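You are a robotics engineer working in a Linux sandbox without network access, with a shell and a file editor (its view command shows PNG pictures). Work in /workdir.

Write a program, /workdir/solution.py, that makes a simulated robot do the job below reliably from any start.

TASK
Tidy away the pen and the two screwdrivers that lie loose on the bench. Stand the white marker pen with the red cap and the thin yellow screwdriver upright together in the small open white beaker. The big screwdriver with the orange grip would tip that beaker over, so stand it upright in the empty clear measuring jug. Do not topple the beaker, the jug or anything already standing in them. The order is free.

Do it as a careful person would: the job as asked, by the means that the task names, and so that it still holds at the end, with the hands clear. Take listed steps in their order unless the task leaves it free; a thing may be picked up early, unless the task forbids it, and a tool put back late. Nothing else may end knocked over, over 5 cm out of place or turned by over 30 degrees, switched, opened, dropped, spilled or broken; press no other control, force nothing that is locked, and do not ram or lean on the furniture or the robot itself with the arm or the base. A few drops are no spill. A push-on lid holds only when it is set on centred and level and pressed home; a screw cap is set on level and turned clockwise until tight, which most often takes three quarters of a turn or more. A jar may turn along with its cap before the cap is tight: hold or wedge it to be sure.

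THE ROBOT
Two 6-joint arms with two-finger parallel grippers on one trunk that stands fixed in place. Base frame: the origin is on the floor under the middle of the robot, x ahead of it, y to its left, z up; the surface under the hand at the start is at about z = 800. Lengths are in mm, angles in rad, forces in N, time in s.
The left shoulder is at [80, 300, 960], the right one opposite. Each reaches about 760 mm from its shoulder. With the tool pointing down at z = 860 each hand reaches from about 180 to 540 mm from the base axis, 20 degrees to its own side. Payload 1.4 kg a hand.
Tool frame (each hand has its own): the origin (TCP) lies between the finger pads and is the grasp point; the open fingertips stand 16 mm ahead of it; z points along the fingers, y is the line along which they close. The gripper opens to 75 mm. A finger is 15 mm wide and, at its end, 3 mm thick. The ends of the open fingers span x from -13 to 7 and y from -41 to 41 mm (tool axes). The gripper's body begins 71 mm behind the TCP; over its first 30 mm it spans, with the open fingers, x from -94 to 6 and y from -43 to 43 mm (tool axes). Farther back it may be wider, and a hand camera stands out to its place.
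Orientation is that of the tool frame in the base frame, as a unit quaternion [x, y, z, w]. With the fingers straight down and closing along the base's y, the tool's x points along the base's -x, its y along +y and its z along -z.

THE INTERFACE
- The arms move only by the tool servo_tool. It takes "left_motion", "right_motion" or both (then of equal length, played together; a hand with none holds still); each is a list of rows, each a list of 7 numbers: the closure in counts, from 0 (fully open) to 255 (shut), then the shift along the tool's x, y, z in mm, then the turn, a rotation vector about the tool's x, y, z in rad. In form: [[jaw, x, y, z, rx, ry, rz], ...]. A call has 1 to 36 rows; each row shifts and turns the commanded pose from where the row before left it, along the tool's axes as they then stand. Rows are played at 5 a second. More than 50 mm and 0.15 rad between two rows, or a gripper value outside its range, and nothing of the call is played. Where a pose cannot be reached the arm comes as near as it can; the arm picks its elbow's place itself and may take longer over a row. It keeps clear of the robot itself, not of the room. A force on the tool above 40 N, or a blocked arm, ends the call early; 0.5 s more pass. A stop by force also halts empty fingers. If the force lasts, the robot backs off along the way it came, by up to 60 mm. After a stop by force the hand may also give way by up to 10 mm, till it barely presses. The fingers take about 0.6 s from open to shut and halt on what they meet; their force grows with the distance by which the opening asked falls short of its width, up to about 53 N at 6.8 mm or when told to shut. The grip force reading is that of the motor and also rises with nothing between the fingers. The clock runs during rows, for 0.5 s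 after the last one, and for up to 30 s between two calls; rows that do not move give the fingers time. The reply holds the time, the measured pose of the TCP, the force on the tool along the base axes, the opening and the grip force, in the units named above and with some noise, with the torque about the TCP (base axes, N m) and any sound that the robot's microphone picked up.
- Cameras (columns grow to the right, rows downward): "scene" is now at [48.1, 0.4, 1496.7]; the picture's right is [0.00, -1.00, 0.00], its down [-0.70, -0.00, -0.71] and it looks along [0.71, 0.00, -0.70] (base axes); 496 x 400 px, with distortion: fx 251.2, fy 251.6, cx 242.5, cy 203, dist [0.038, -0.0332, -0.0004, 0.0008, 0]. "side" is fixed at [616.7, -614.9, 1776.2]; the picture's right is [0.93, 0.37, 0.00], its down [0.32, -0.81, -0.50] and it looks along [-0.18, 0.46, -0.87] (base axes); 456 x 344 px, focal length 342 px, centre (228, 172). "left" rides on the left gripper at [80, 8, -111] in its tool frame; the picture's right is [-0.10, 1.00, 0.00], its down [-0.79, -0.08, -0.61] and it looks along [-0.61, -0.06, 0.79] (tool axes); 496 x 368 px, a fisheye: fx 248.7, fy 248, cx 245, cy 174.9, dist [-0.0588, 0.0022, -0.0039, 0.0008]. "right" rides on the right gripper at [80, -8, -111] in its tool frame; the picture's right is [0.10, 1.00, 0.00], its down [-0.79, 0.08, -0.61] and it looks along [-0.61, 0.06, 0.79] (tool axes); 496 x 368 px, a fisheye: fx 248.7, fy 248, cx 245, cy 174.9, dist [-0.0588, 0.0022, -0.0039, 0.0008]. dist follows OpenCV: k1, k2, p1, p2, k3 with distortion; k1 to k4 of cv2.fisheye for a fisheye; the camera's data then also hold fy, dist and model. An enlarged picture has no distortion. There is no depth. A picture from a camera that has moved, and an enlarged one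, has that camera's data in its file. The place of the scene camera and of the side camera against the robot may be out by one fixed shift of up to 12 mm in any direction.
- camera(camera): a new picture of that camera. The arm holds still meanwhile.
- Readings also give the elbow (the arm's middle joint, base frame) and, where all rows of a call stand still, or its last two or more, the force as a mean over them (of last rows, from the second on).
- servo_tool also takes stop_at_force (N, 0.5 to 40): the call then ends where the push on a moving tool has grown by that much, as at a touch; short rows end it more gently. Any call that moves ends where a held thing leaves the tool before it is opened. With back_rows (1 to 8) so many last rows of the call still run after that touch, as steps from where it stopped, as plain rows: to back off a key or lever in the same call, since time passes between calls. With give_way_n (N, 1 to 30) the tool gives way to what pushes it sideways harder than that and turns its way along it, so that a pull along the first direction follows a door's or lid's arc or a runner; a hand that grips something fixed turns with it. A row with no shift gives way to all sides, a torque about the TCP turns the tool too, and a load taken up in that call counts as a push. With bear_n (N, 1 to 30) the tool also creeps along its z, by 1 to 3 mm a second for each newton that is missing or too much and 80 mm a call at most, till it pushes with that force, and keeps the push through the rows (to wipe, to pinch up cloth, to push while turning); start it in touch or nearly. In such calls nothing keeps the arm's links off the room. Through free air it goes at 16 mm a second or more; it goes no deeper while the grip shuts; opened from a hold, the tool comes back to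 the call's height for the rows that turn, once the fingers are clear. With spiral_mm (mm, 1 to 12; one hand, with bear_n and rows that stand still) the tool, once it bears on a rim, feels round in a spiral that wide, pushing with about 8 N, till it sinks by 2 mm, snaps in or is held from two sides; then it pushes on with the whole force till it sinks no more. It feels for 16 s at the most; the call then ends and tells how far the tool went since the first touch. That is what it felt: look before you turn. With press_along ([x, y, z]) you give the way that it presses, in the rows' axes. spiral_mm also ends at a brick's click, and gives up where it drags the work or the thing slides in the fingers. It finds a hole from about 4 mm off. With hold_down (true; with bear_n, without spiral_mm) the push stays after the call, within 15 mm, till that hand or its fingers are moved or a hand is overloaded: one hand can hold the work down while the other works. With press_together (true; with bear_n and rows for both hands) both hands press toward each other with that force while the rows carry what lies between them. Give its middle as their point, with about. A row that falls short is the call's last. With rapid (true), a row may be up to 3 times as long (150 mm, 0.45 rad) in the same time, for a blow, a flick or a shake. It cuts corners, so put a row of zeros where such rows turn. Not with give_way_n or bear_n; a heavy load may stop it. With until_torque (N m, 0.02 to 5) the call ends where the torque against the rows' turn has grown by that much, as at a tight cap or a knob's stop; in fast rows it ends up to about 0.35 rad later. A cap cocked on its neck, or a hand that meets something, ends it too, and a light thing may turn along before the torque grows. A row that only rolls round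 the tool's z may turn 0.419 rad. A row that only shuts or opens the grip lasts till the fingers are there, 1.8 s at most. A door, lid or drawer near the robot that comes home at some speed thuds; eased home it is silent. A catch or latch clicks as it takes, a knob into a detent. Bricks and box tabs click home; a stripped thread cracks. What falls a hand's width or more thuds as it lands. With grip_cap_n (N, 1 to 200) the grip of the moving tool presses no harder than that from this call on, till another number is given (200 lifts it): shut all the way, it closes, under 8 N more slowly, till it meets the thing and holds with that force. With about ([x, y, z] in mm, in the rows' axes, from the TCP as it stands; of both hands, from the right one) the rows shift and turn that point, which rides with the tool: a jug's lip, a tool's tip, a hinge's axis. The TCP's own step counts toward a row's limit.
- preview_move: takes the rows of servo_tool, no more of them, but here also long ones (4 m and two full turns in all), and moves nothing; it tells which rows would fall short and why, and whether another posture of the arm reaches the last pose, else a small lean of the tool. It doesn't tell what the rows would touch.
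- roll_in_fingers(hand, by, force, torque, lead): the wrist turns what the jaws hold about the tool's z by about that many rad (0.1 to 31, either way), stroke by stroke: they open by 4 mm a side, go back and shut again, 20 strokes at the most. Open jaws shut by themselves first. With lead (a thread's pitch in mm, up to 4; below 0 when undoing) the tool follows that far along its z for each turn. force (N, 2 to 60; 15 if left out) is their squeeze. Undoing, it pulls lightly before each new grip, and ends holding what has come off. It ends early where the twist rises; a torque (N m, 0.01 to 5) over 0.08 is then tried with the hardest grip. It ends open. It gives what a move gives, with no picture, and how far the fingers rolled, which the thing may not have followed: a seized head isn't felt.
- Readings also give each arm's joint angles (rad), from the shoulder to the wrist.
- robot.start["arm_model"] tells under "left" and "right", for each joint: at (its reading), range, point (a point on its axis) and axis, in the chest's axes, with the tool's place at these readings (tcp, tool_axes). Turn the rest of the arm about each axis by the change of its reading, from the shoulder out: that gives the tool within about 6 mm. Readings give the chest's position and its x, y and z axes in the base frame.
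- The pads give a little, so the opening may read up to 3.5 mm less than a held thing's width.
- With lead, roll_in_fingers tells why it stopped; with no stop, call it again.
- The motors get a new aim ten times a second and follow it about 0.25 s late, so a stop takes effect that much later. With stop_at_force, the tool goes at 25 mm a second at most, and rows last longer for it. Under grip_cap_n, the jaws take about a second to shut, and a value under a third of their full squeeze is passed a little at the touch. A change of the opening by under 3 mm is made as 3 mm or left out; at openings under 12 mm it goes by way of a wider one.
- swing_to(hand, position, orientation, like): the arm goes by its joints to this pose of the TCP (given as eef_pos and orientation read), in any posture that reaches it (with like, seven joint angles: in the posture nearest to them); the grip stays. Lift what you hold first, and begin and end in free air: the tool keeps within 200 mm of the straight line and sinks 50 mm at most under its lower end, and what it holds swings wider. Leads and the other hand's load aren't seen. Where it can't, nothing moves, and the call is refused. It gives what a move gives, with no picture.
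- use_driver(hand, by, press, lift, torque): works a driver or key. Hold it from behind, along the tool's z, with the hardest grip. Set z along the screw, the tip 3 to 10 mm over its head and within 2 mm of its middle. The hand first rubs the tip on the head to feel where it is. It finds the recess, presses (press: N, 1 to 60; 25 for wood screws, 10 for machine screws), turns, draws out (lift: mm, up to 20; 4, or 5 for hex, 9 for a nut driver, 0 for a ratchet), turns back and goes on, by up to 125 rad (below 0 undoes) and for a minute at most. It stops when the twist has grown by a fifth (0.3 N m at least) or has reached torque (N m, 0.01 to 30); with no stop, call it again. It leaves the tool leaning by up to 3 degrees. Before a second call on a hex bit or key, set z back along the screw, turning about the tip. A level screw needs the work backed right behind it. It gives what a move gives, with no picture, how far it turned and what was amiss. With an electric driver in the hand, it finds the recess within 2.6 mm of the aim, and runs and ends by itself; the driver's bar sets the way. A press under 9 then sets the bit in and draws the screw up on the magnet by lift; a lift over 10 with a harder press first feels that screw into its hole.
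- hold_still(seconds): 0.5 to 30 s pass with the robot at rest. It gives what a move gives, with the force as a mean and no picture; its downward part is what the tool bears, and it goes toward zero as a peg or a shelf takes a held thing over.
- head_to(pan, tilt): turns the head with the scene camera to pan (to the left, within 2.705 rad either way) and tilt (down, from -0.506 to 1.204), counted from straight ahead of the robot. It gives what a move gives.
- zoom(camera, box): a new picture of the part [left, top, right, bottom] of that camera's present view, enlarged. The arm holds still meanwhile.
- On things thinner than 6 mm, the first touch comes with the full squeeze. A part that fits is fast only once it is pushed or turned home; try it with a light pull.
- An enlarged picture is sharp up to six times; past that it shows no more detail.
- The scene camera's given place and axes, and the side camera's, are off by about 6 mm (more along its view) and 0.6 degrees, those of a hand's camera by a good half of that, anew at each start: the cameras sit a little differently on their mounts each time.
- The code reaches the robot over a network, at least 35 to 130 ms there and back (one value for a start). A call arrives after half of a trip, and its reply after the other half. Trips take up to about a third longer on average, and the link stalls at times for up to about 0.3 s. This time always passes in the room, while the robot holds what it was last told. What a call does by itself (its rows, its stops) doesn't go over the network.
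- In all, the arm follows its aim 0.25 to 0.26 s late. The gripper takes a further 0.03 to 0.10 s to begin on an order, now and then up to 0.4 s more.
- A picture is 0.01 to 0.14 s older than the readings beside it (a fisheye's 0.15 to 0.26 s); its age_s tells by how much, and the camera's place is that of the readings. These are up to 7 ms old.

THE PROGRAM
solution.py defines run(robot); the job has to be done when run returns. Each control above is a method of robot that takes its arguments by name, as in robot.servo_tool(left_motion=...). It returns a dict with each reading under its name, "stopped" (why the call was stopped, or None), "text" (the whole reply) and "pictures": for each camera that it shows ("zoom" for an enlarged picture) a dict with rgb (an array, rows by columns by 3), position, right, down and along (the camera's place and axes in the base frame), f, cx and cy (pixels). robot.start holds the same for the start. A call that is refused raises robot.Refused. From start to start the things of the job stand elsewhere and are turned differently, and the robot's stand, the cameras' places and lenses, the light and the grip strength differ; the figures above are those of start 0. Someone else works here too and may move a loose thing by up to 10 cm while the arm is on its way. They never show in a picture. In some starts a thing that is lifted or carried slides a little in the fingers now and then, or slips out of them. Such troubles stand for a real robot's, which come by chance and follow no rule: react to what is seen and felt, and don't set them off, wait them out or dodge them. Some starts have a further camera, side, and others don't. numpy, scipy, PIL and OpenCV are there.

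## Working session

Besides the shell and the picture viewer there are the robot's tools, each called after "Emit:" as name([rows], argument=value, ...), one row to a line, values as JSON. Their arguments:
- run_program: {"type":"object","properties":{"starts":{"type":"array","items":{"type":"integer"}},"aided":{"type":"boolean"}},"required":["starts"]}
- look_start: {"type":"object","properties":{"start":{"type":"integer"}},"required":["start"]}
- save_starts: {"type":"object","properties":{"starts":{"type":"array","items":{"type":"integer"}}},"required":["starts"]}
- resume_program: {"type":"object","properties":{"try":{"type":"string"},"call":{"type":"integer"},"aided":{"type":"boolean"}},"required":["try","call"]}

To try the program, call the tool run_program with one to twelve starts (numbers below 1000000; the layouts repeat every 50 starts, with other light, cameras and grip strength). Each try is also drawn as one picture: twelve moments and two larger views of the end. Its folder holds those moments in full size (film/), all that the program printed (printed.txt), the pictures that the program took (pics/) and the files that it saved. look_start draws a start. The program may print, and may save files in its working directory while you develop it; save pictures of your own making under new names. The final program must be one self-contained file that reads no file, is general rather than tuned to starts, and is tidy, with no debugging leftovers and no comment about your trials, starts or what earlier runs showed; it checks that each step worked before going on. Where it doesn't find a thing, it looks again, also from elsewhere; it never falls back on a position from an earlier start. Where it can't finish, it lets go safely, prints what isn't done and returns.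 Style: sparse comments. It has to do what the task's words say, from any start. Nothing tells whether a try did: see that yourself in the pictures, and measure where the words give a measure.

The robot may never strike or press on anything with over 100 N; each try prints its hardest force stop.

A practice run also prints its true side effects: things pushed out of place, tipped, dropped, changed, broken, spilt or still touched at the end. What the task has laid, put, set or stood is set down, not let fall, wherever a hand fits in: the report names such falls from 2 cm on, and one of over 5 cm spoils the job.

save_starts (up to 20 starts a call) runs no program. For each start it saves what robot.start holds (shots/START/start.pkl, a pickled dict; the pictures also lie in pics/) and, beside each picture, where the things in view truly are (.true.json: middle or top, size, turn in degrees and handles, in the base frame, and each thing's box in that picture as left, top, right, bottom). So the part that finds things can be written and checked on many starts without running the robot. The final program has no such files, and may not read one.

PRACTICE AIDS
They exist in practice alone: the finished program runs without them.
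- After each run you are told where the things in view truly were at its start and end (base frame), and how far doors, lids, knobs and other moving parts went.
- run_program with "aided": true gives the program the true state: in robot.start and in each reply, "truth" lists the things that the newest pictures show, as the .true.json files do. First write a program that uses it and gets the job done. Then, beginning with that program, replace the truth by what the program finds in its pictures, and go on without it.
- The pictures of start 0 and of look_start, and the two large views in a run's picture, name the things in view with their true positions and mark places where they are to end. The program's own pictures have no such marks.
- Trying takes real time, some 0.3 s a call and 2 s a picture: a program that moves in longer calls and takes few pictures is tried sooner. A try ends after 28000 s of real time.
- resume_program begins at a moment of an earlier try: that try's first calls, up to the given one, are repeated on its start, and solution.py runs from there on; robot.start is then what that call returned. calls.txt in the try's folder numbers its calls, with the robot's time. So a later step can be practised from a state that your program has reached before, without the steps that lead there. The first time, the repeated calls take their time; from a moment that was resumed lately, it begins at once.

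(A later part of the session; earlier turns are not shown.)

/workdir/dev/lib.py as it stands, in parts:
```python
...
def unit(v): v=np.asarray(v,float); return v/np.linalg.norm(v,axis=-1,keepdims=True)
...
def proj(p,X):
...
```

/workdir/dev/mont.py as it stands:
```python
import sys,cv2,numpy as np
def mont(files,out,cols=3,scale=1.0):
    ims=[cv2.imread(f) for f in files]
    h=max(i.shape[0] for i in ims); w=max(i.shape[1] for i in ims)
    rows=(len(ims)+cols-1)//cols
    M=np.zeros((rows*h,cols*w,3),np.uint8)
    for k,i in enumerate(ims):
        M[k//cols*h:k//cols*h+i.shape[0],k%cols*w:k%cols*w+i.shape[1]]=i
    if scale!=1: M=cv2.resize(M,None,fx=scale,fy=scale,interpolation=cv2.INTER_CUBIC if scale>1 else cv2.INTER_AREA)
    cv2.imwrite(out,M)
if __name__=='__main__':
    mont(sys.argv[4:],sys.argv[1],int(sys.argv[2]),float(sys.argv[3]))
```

View /workdir/dev/m1.png

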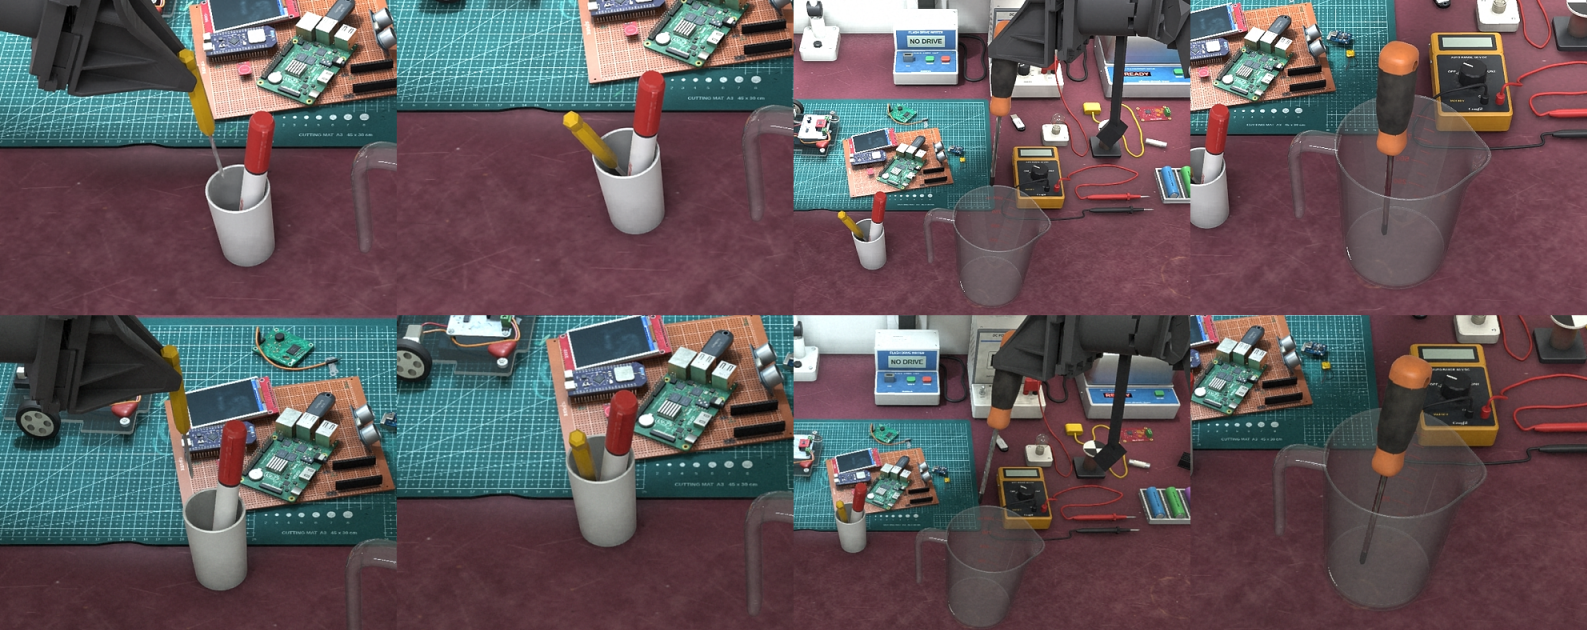

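```bash
cd /workdir; cat > dev/ls.py <<'E'
import pickle,sys
L=pickle.load(open(sys.argv[1]+'/log.pkl','rb'))
for i,e in enumerate(L):
    t=[t for t in e['truth'] if t['name']==e.get('name')]
    print(i,e['tag'],e.get('name',''),(t[0]['centre'],t[0]['yaw'],t[0]['tilt']) if t else '')
E
python3 dev/ls.py runs/006_start0 | head -16; ls -la --time-style=full-iso runs/006_start0 runs/006_start13 | cut -c30-
```

```text
0 scene  
1 tile  
2 tile  
3 vessel beaker 
4 vessel jug 
5 scene  
6 rod marker pen ([589.0, 260.0, 809.0], -103.0, 0)
7 hand marker pen ([640.0, 264.0, 809.0], -101.0, 0)
8 handzoom marker pen ([640.0, 264.0, 809.0], -101.0, 0)
9 scene  
10 rod marker pen ([640.0, 264.0, 809.0], -101.0, 0)
11 hand marker pen ([640.0, 264.0, 809.0], -101.0, 0)
12 handzoom marker pen ([640.0, 264.0, 809.0], -101.0, 0)
13 inhand marker pen ([641.0, 265.0, 842.0], -105.0, 17)
14 hover marker pen ([663.0, 85.0, 951.0], -58.0, 84)
15 hoverhand marker pen ([663.0, 85.0, 951.0], -58.0, 84)


4096 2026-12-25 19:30:52.597740165 +0000 .
4096 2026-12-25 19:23:00.025761388 +0000 ..
4335 1970-01-01 00:00:00.000000000 +0000 calls.txt
4096 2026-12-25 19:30:52.577740166 +0000 film
0857 1970-01-01 00:00:00.000000000 +0000 film.png
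9663 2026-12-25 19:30:31.057741133 +0000 log.pkl
1173 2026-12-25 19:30:31.037741134 +0000 out.txt
4096 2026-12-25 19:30:31.031452833 +0000 pics
   0 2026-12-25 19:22:59.040783634 +0000 printed.txt
1170 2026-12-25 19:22:58.772503665 +0000 solution.py



4096 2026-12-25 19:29:28.929743923 +0000 .
4096 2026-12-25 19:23:00.025761388 +0000 ..
3570 1970-01-01 00:00:00.000000000 +0000 calls.txt
4096 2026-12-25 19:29:28.917743923 +0000 film
6719 1970-01-01 00:00:00.000000000 +0000 film.png
0568 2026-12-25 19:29:08.377744846 +0000 log.pkl
 850 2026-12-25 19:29:08.357744847 +0000 out.txt
4096 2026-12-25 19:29:08.349164634 +0000 pics
   0 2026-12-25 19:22:58.385761462 +0000 printed.txt
1170 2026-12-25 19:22:58.106516609 +0000 solution.py
```

```bash
cd /workdir; sed -n '50,72p' runs/005_start13/calls.txt | tr '\n' ';'; cat > solution.py <<'E'
def run(robot):
    def t():
        r=robot.camera(camera='left'); x=[t for t in r['truth'] if t['name']=='precision driver']
        return (x[0]['centre'],x[0]['yaw']) if x else None
    print(robot.start.get('left_eef_pos'),robot.start.get('left_width'),t())
E
```

```text
50 60.4 s zoom;51 61.5 s servo_tool;52 63.7 s servo_tool;53 70.9 s servo_tool;54 71.0 s zoom;55 71.1 s zoom;56 79.9 s servo_tool;57 82.2 s servo_tool;58 83.0 s servo_tool;59 83.0 s camera;60 83.1 s zoom;61 84.3 s servo_tool;62 85.8 s servo_tool;63 86.6 s servo_tool;64 87.3 s servo_tool;65 88.1 s servo_tool;66 88.9 s servo_tool;67 89.7 s servo_tool;68 90.4 s servo_tool;69 91.2 s servo_tool;70 91.9 s servo_tool;71 93.1 s servo_tool;72 94.0 s servo_tool;
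```

Emit:
resume_program(try="005_start13", call=62, aided=true)

```text
start 13: the program ran to its end; ended at 86 s after 1 calls; force stops 0; side effects: none; picture: runs/007_start13/film.png
truly, at the start (base frame, mm): marker pen middle [505.0, 208.0, 809.0], turned 90.0 degrees; concentrate beaker middle [565.0, 128.0, 834.0], turned 79.0 degrees; precision driver middle [431.0, 391.0, 805.0], turned 100.0 degrees; cross screwdriver middle [500.0, -250.0, 815.0], turned -50.0 degrees; measuring jug middle [529.0, -47.0, 872.0], turned 79.0 degrees; meter probe middle [672.0, -288.0, 805.0], turned -90.0 degrees; meter probe middle [702.0, -288.0, 805.0], turned -90.0 degrees; probe lead middle [672.0, -145.0, 815.0]; servo motor middle [695.0, 435.0, 813.0], turned -55.0 degrees; lithium cell middle [730.0, -380.0, 812.0], turned -90.0 degrees; lithium cell middle [730.0, -414.0, 812.0], turned -90.0 degrees; probe lead middle [743.0, -249.0, 809.0]; cell tray middle [730.0, -415.0, 805.0], turned -90.0 degrees; multimeter dial middle [727.0, -150.0, 839.0], turned to 0.0 degrees (shut 0.0, open 120.0); lithium cell middle [730.0, -448.0, 812.0], turned -90.0 degrees; multimeter middle [739.0, -150.0, 820.0], turned -90.0 degrees
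truly, at the end (base frame, mm): marker pen middle [568.0, 114.0, 870.0], turned -84.0 degrees; concentrate beaker middle [566.0, 127.0, 834.0], turned 79.0 degrees; precision driver middle [508.0, 436.0, 805.0], turned 90.0 degrees; cross screwdriver middle [500.0, -250.0, 815.0], turned -50.0 degrees; measuring jug middle [529.0, -47.0, 872.0], turned 79.0 degrees; servo motor middle [695.0, 435.0, 813.0], turned -55.0 degrees; vice screw middle [720.0, 501.0, 822.0], turned to 0.0 degrees (shut 0.0, open 1800.0); relay middle [765.0, 435.0, 809.0], turned -80.0 degrees; vice jaw middle [720.0, 543.0, 826.0], slid to 0.0 (shut 0.0, open 30.0); board vice middle [720.0, 570.0, 820.0], turned -90.0 degrees; left robot wheel middle [803.0, 306.0, 822.0], turned to -0.0 degrees (shut 0.0, open 360.0); touch sensor middle [757.0, 142.0, 808.0], turned -79.0 degrees; microcontroller board middle [789.0, 148.0, 814.0], turned -79.0 degrees; pasted circuit board middle [830.0, 455.0, 805.0], turned -96.0 degrees; robot car middle [860.0, 275.0, 818.0], turned -93.0 degrees; single-board computer middle [768.0, 86.0, 816.0], turned 63.0 degrees
truly, parts that move: multimeter dial turns from 0 (shut) to 120 (open) degrees: 0 at the start, 0 to 0 on the way, 0 at the end; left robot wheel turns from 0 (shut) to 360 (open) degrees: -0 at the start, -0 to -0 on the way, -0 at the end; vice screw turns from 0 (shut) to 1800 (open) degrees: 0 at the start, 0 to 0 on the way, 0 at the end; vice jaw slides from 0 (shut) to 30 (open) mm: 0 at the start, 0 to 0 on the way, 0 at the end
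[444.5, 342.9, 831.7] 40.5 ([508.0, 436.0, 805.0], 90.0)
```

```bash
cd /workdir; cat > dev/strip.py <<'E'
import sys; sys.path.insert(0,'/workdir/dev')
from lib import *
ims=[]
for run in ('006_start13','006_start0'):
  seen=set()
  for e in pickle.load(open(f'/workdir/runs/{run}/log.pkl','rb')):
    if e['tag']=='rod' and e['name'] not in seen:
        seen.add(e['name'])
        t=[t for t in e['truth'] if t['name']==e['name']][0]; y=np.radians(t['yaw']); d=np.array([np.cos(y),np.sin(y),0]); n=np.array([-d[1],d[0],0])
        p=e['pic']; v=unit(np.array(t['centre'])-p['position']); n=unit(np.cross(v,d))
        S,Tt=np.meshgrid(np.arange(-130,130,1/6),np.arange(-30,30,1/6))
        uv=proj(p,np.array(t['centre'])+S[...,None]*d+Tt[...,None]*n).astype(np.float32)
        im=cv2.remap(p['rgb'],uv[...,0],uv[...,1],cv2.INTER_CUBIC)[...,::-1].copy()
        for s in range(-130,130,10): cv2.line(im,((s+130)*6,0),((s+130)*6,12 if s%50 else 25),(255,255,255),1)
        for s in range(-30,30,5): cv2.line(im,(0,(s+30)*6),(12,(s+30)*6),(255,255,255),1)
        ims.append(im)
cv2.imwrite('/workdir/dev/m1.png',np.vstack(ims[:3]))
E
python3 dev/strip.py
```

```text
(no output)
```

View /workdir/dev/m1.png

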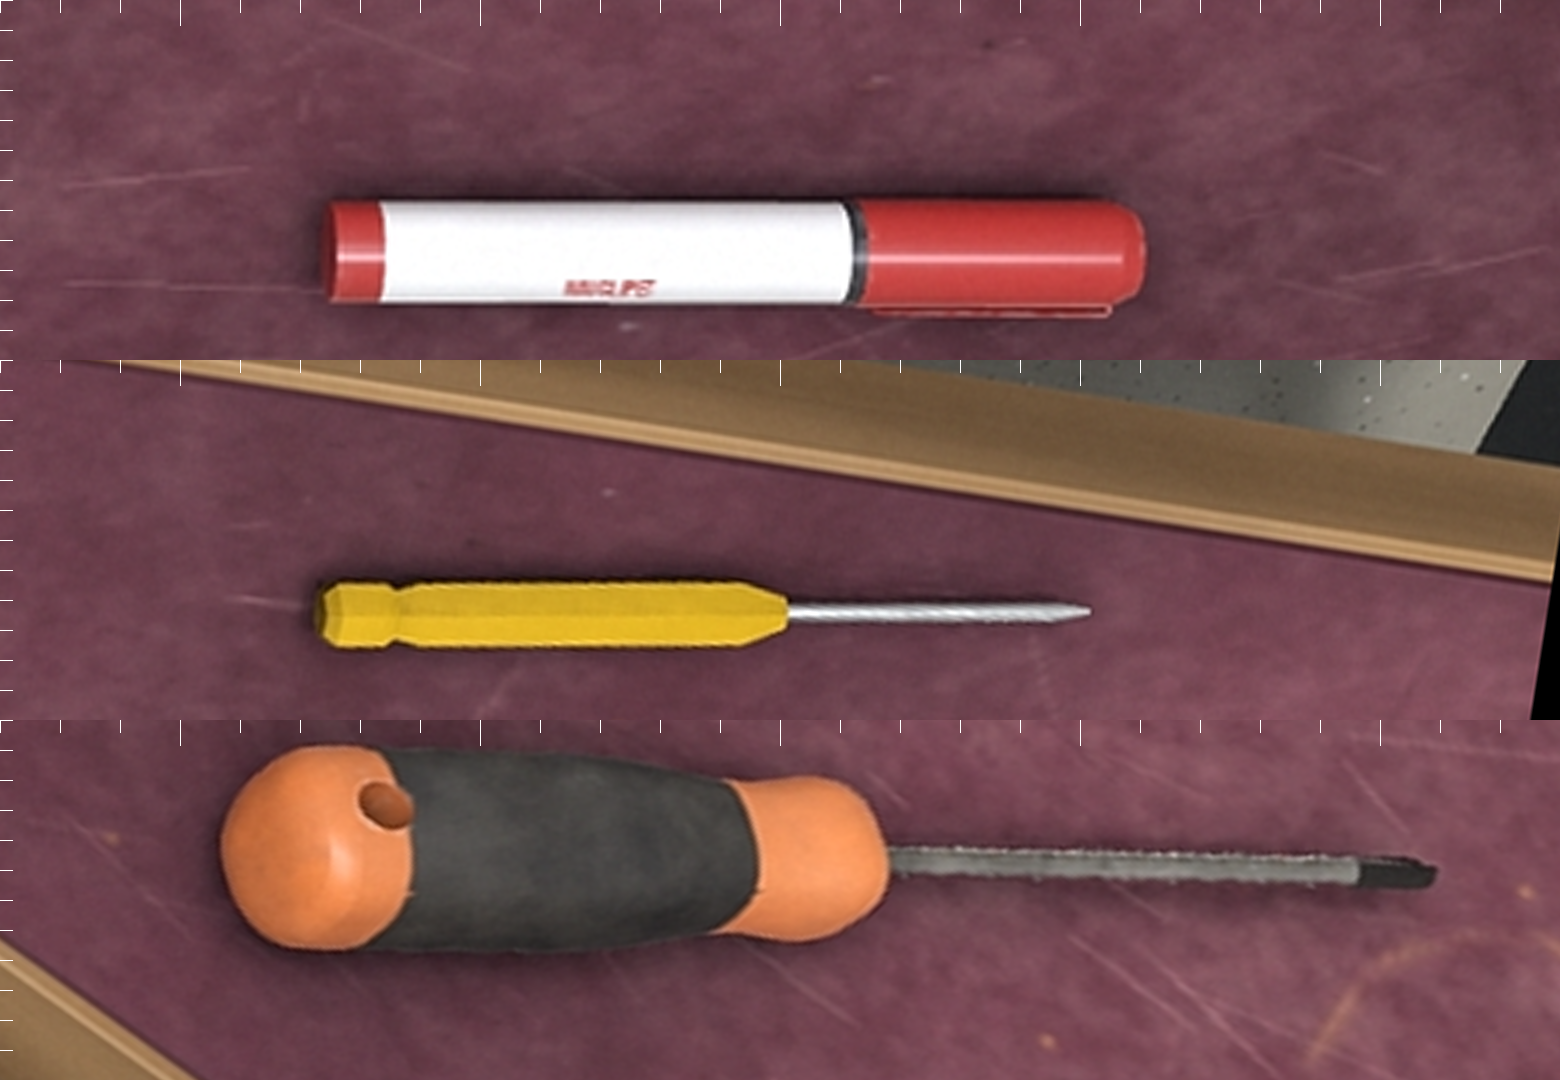

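```bash
cd /workdir; cat > dev/col.py <<'E'
import sys; sys.path.insert(0,'/workdir/dev')
from lib import *; from tab import truth
def chroma(rgb):
    l=np.log(cv2.GaussianBlur(rgb.astype(np.float32),(0,0),0.8)+6); return l[...,0]-l[...,1],l[...,2]-l[...,1],l.mean(2)
for s in range(0,30):
    d=pickle.load(open(f'/workdir/shots/{s}/start.pkl','rb')); o=f'{s:2d}'
    for c in('scene','left','right'):
        p=d['pictures'][c]; a,b,v=chroma(p['rgb'])
        m=(a>0.25)&(a<0.9)&(b>-0.05)&(b<0.45)&(v>3)
        g=(np.abs(a)<0.25)&(np.abs(b)<0.25)&(v>4)
        hp=p['rgb'][...,1].astype(np.float32); hp=hp-cv2.GaussianBlur(hp,(0,0),1.0)
        o+=f' | {np.median(a[m]):.2f} {np.median(b[m]):5.2f} v{np.exp(np.median(v[m]))-6:3.0f} g {np.median(a[g]):5.2f} {np.median(b[g]):5.2f} n{1.48*np.median(np.abs(hp[m])):.1f}'
    if s%2==0: print(o)
E
python3 dev/col.py; python3 - <<'E'
import sys; sys.path.insert(0,'/workdir/dev')
from mont import mont
mont([f'/workdir/shots/{s}/pics/000_left.png' for s in (1,2,5,6,8,10,12,14,16,17,18,21)],'/workdir/dev/m1.png',4,0.75)
E
```

```text
 0 | 0.46  0.10 v 46 g  0.00 -0.07 n2.0 | 0.54  0.05 v 45 g  0.08 -0.12 n1.8 | 0.54  0.07 v 36 g  0.06 -0.11 n1.1
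 2 | 0.52  0.10 v 48 g  0.06 -0.06 n1.7 | 0.49  0.11 v 44 g  0.04 -0.06 n1.8 | 0.50  0.11 v 54 g  0.06 -0.05 n2.1
 4 | 0.56  0.11 v 44 g  0.09 -0.05 n1.7 | 0.45  0.14 v 45 g -0.00 -0.03 n1.4 | 0.52  0.13 v 46 g  0.06 -0.03 n1.8
 6 | 0.47  0.12 v 52 g  0.02 -0.05 n1.3 | 0.48  0.14 v 47 g  0.04 -0.04 n0.9 | 0.54  0.09 v 47 g  0.10 -0.07 n0.7
 8 | 0.44  0.17 v 50 g -0.02  0.00 n1.9 | 0.44  0.16 v 60 g -0.01 -0.01 n1.7 | 0.45  0.16 v 66 g  0.00 -0.01 n1.2
10 | 0.49  0.13 v 51 g  0.03 -0.02 n1.4 | 0.48  0.13 v 50 g  0.03 -0.04 n1.2 | 0.47  0.14 v 57 g  0.02 -0.02 n1.8
12 | 0.56  0.06 v 45 g  0.09 -0.11 n1.6 | 0.49  0.10 v 46 g  0.03 -0.08 n0.9 | 0.48  0.09 v 58 g  0.03 -0.08 n1.9
14 | 0.49  0.11 v 43 g  0.03 -0.06 n2.2 | 0.46  0.14 v 42 g  0.00 -0.04 n0.7 | 0.47  0.11 v 47 g  0.02 -0.06 n1.0
16 | 0.49  0.08 v 43 g  0.03 -0.08 n1.7 | 0.46  0.09 v 53 g  0.02 -0.08 n1.2 | 0.47  0.09 v 50 g  0.03 -0.08 n1.3
18 | 0.49  0.11 v 53 g  0.03 -0.05 n1.8 | 0.46  0.12 v 52 g  0.02 -0.03 n1.5 | 0.44  0.03 v 83 g  0.05 -0.06 n1.4
20 | 0.51  0.07 v 44 g  0.04 -0.09 n1.2 | 0.45  0.12 v 45 g -0.01 -0.05 n1.7 | 0.49  0.05 v 48 g  0.05 -0.11 n0.9
22 | 0.54  0.09 v 46 g  0.09 -0.09 n1.7 | 0.49  0.09 v 45 g  0.04 -0.09 n1.1 | 0.53  0.08 v 47 g  0.07 -0.10 n1.0
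24 | 0.47  0.10 v 56 g  0.00 -0.02 n1.7 | 0.53  0.03 v 53 g  0.09 -0.11 n1.8 | 0.47  0.06 v 60 g  0.06 -0.04 n1.6
26 | 0.44  0.16 v 45 g -0.03 -0.01 n1.1 | 0.38  0.19 v 52 g -0.07  0.01 n0.8 | 0.52  0.10 v 53 g  0.06 -0.07 n1.6
28 | 0.44  0.14 v 46 g -0.02 -0.03 n1.7 | 0.44  0.13 v 42 g  0.01 -0.03 n0.8 | 0.41  0.12 v 68 g -0.02 -0.02 n0.9
```

View /workdir/dev/m1.png

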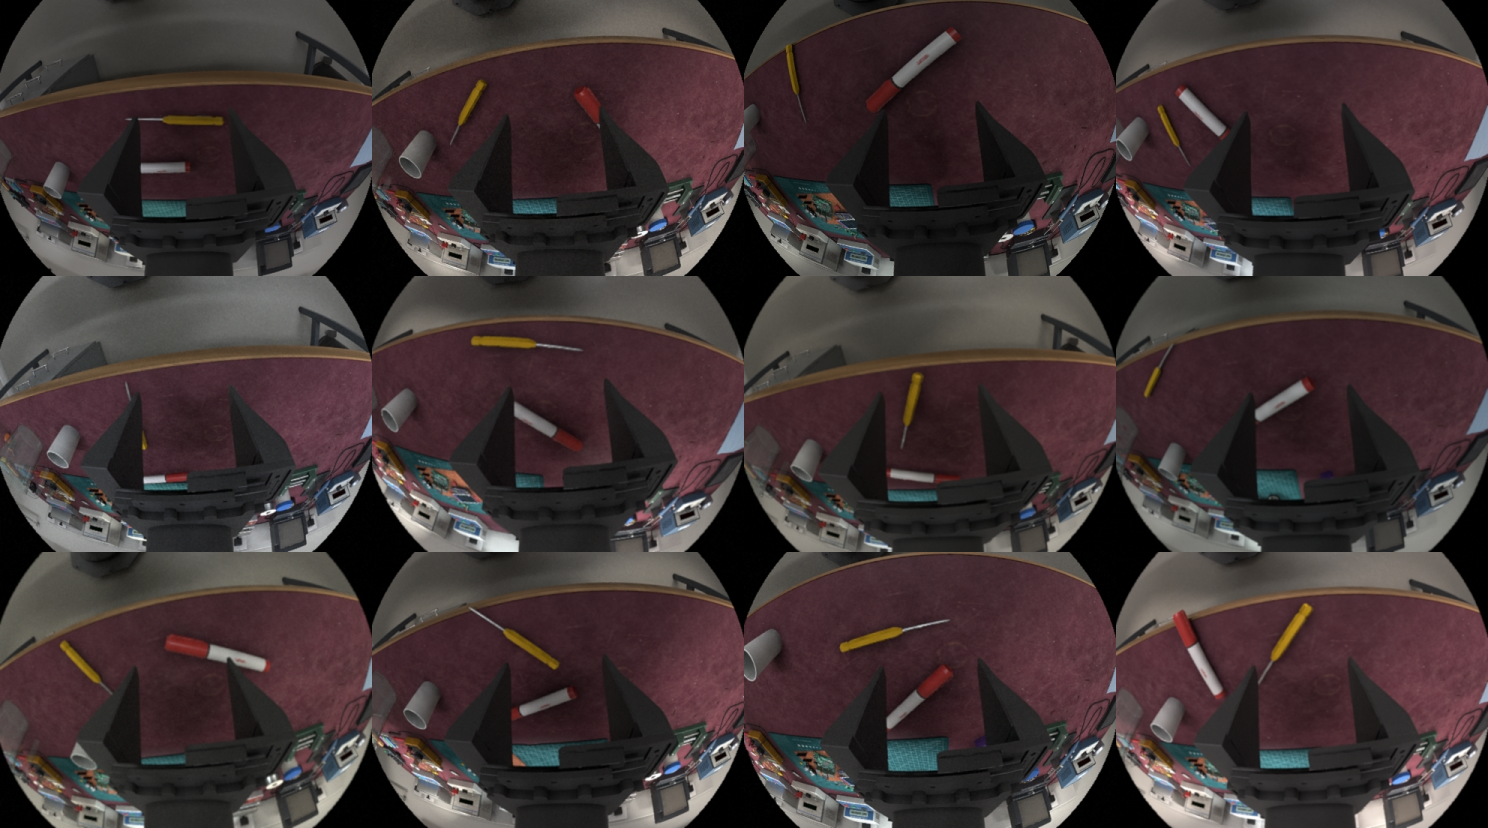

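```bash
cd /workdir; cat > dev/jug.py <<'E'
import sys; sys.path.insert(0,'/workdir/dev')
from lib import *
rows=[]
for run in ('006_start13','006_start0'):
  L=pickle.load(open(f'/workdir/runs/{run}/log.pkl','rb')); r=[]
  for e in (L[2],L[4]):
    l=np.log(cv2.GaussianBlur(e['pic']['rgb'].astype(np.float32),(0,0),1.0)+6); a=l[...,0]-l[...,1]
    r.append(cv2.applyColorMap(np.clip(a/0.6*255,0,255).astype(np.uint8),cv2.COLORMAP_TURBO)[:390])
  r.append(L[4]['pic']['rgb'][:390,:,::-1])
  rows.append(np.hstack(r))
cv2.imwrite('/workdir/dev/m1.png',np.vstack(rows))
E
python3 dev/jug.py
```

```text
(no output)
```

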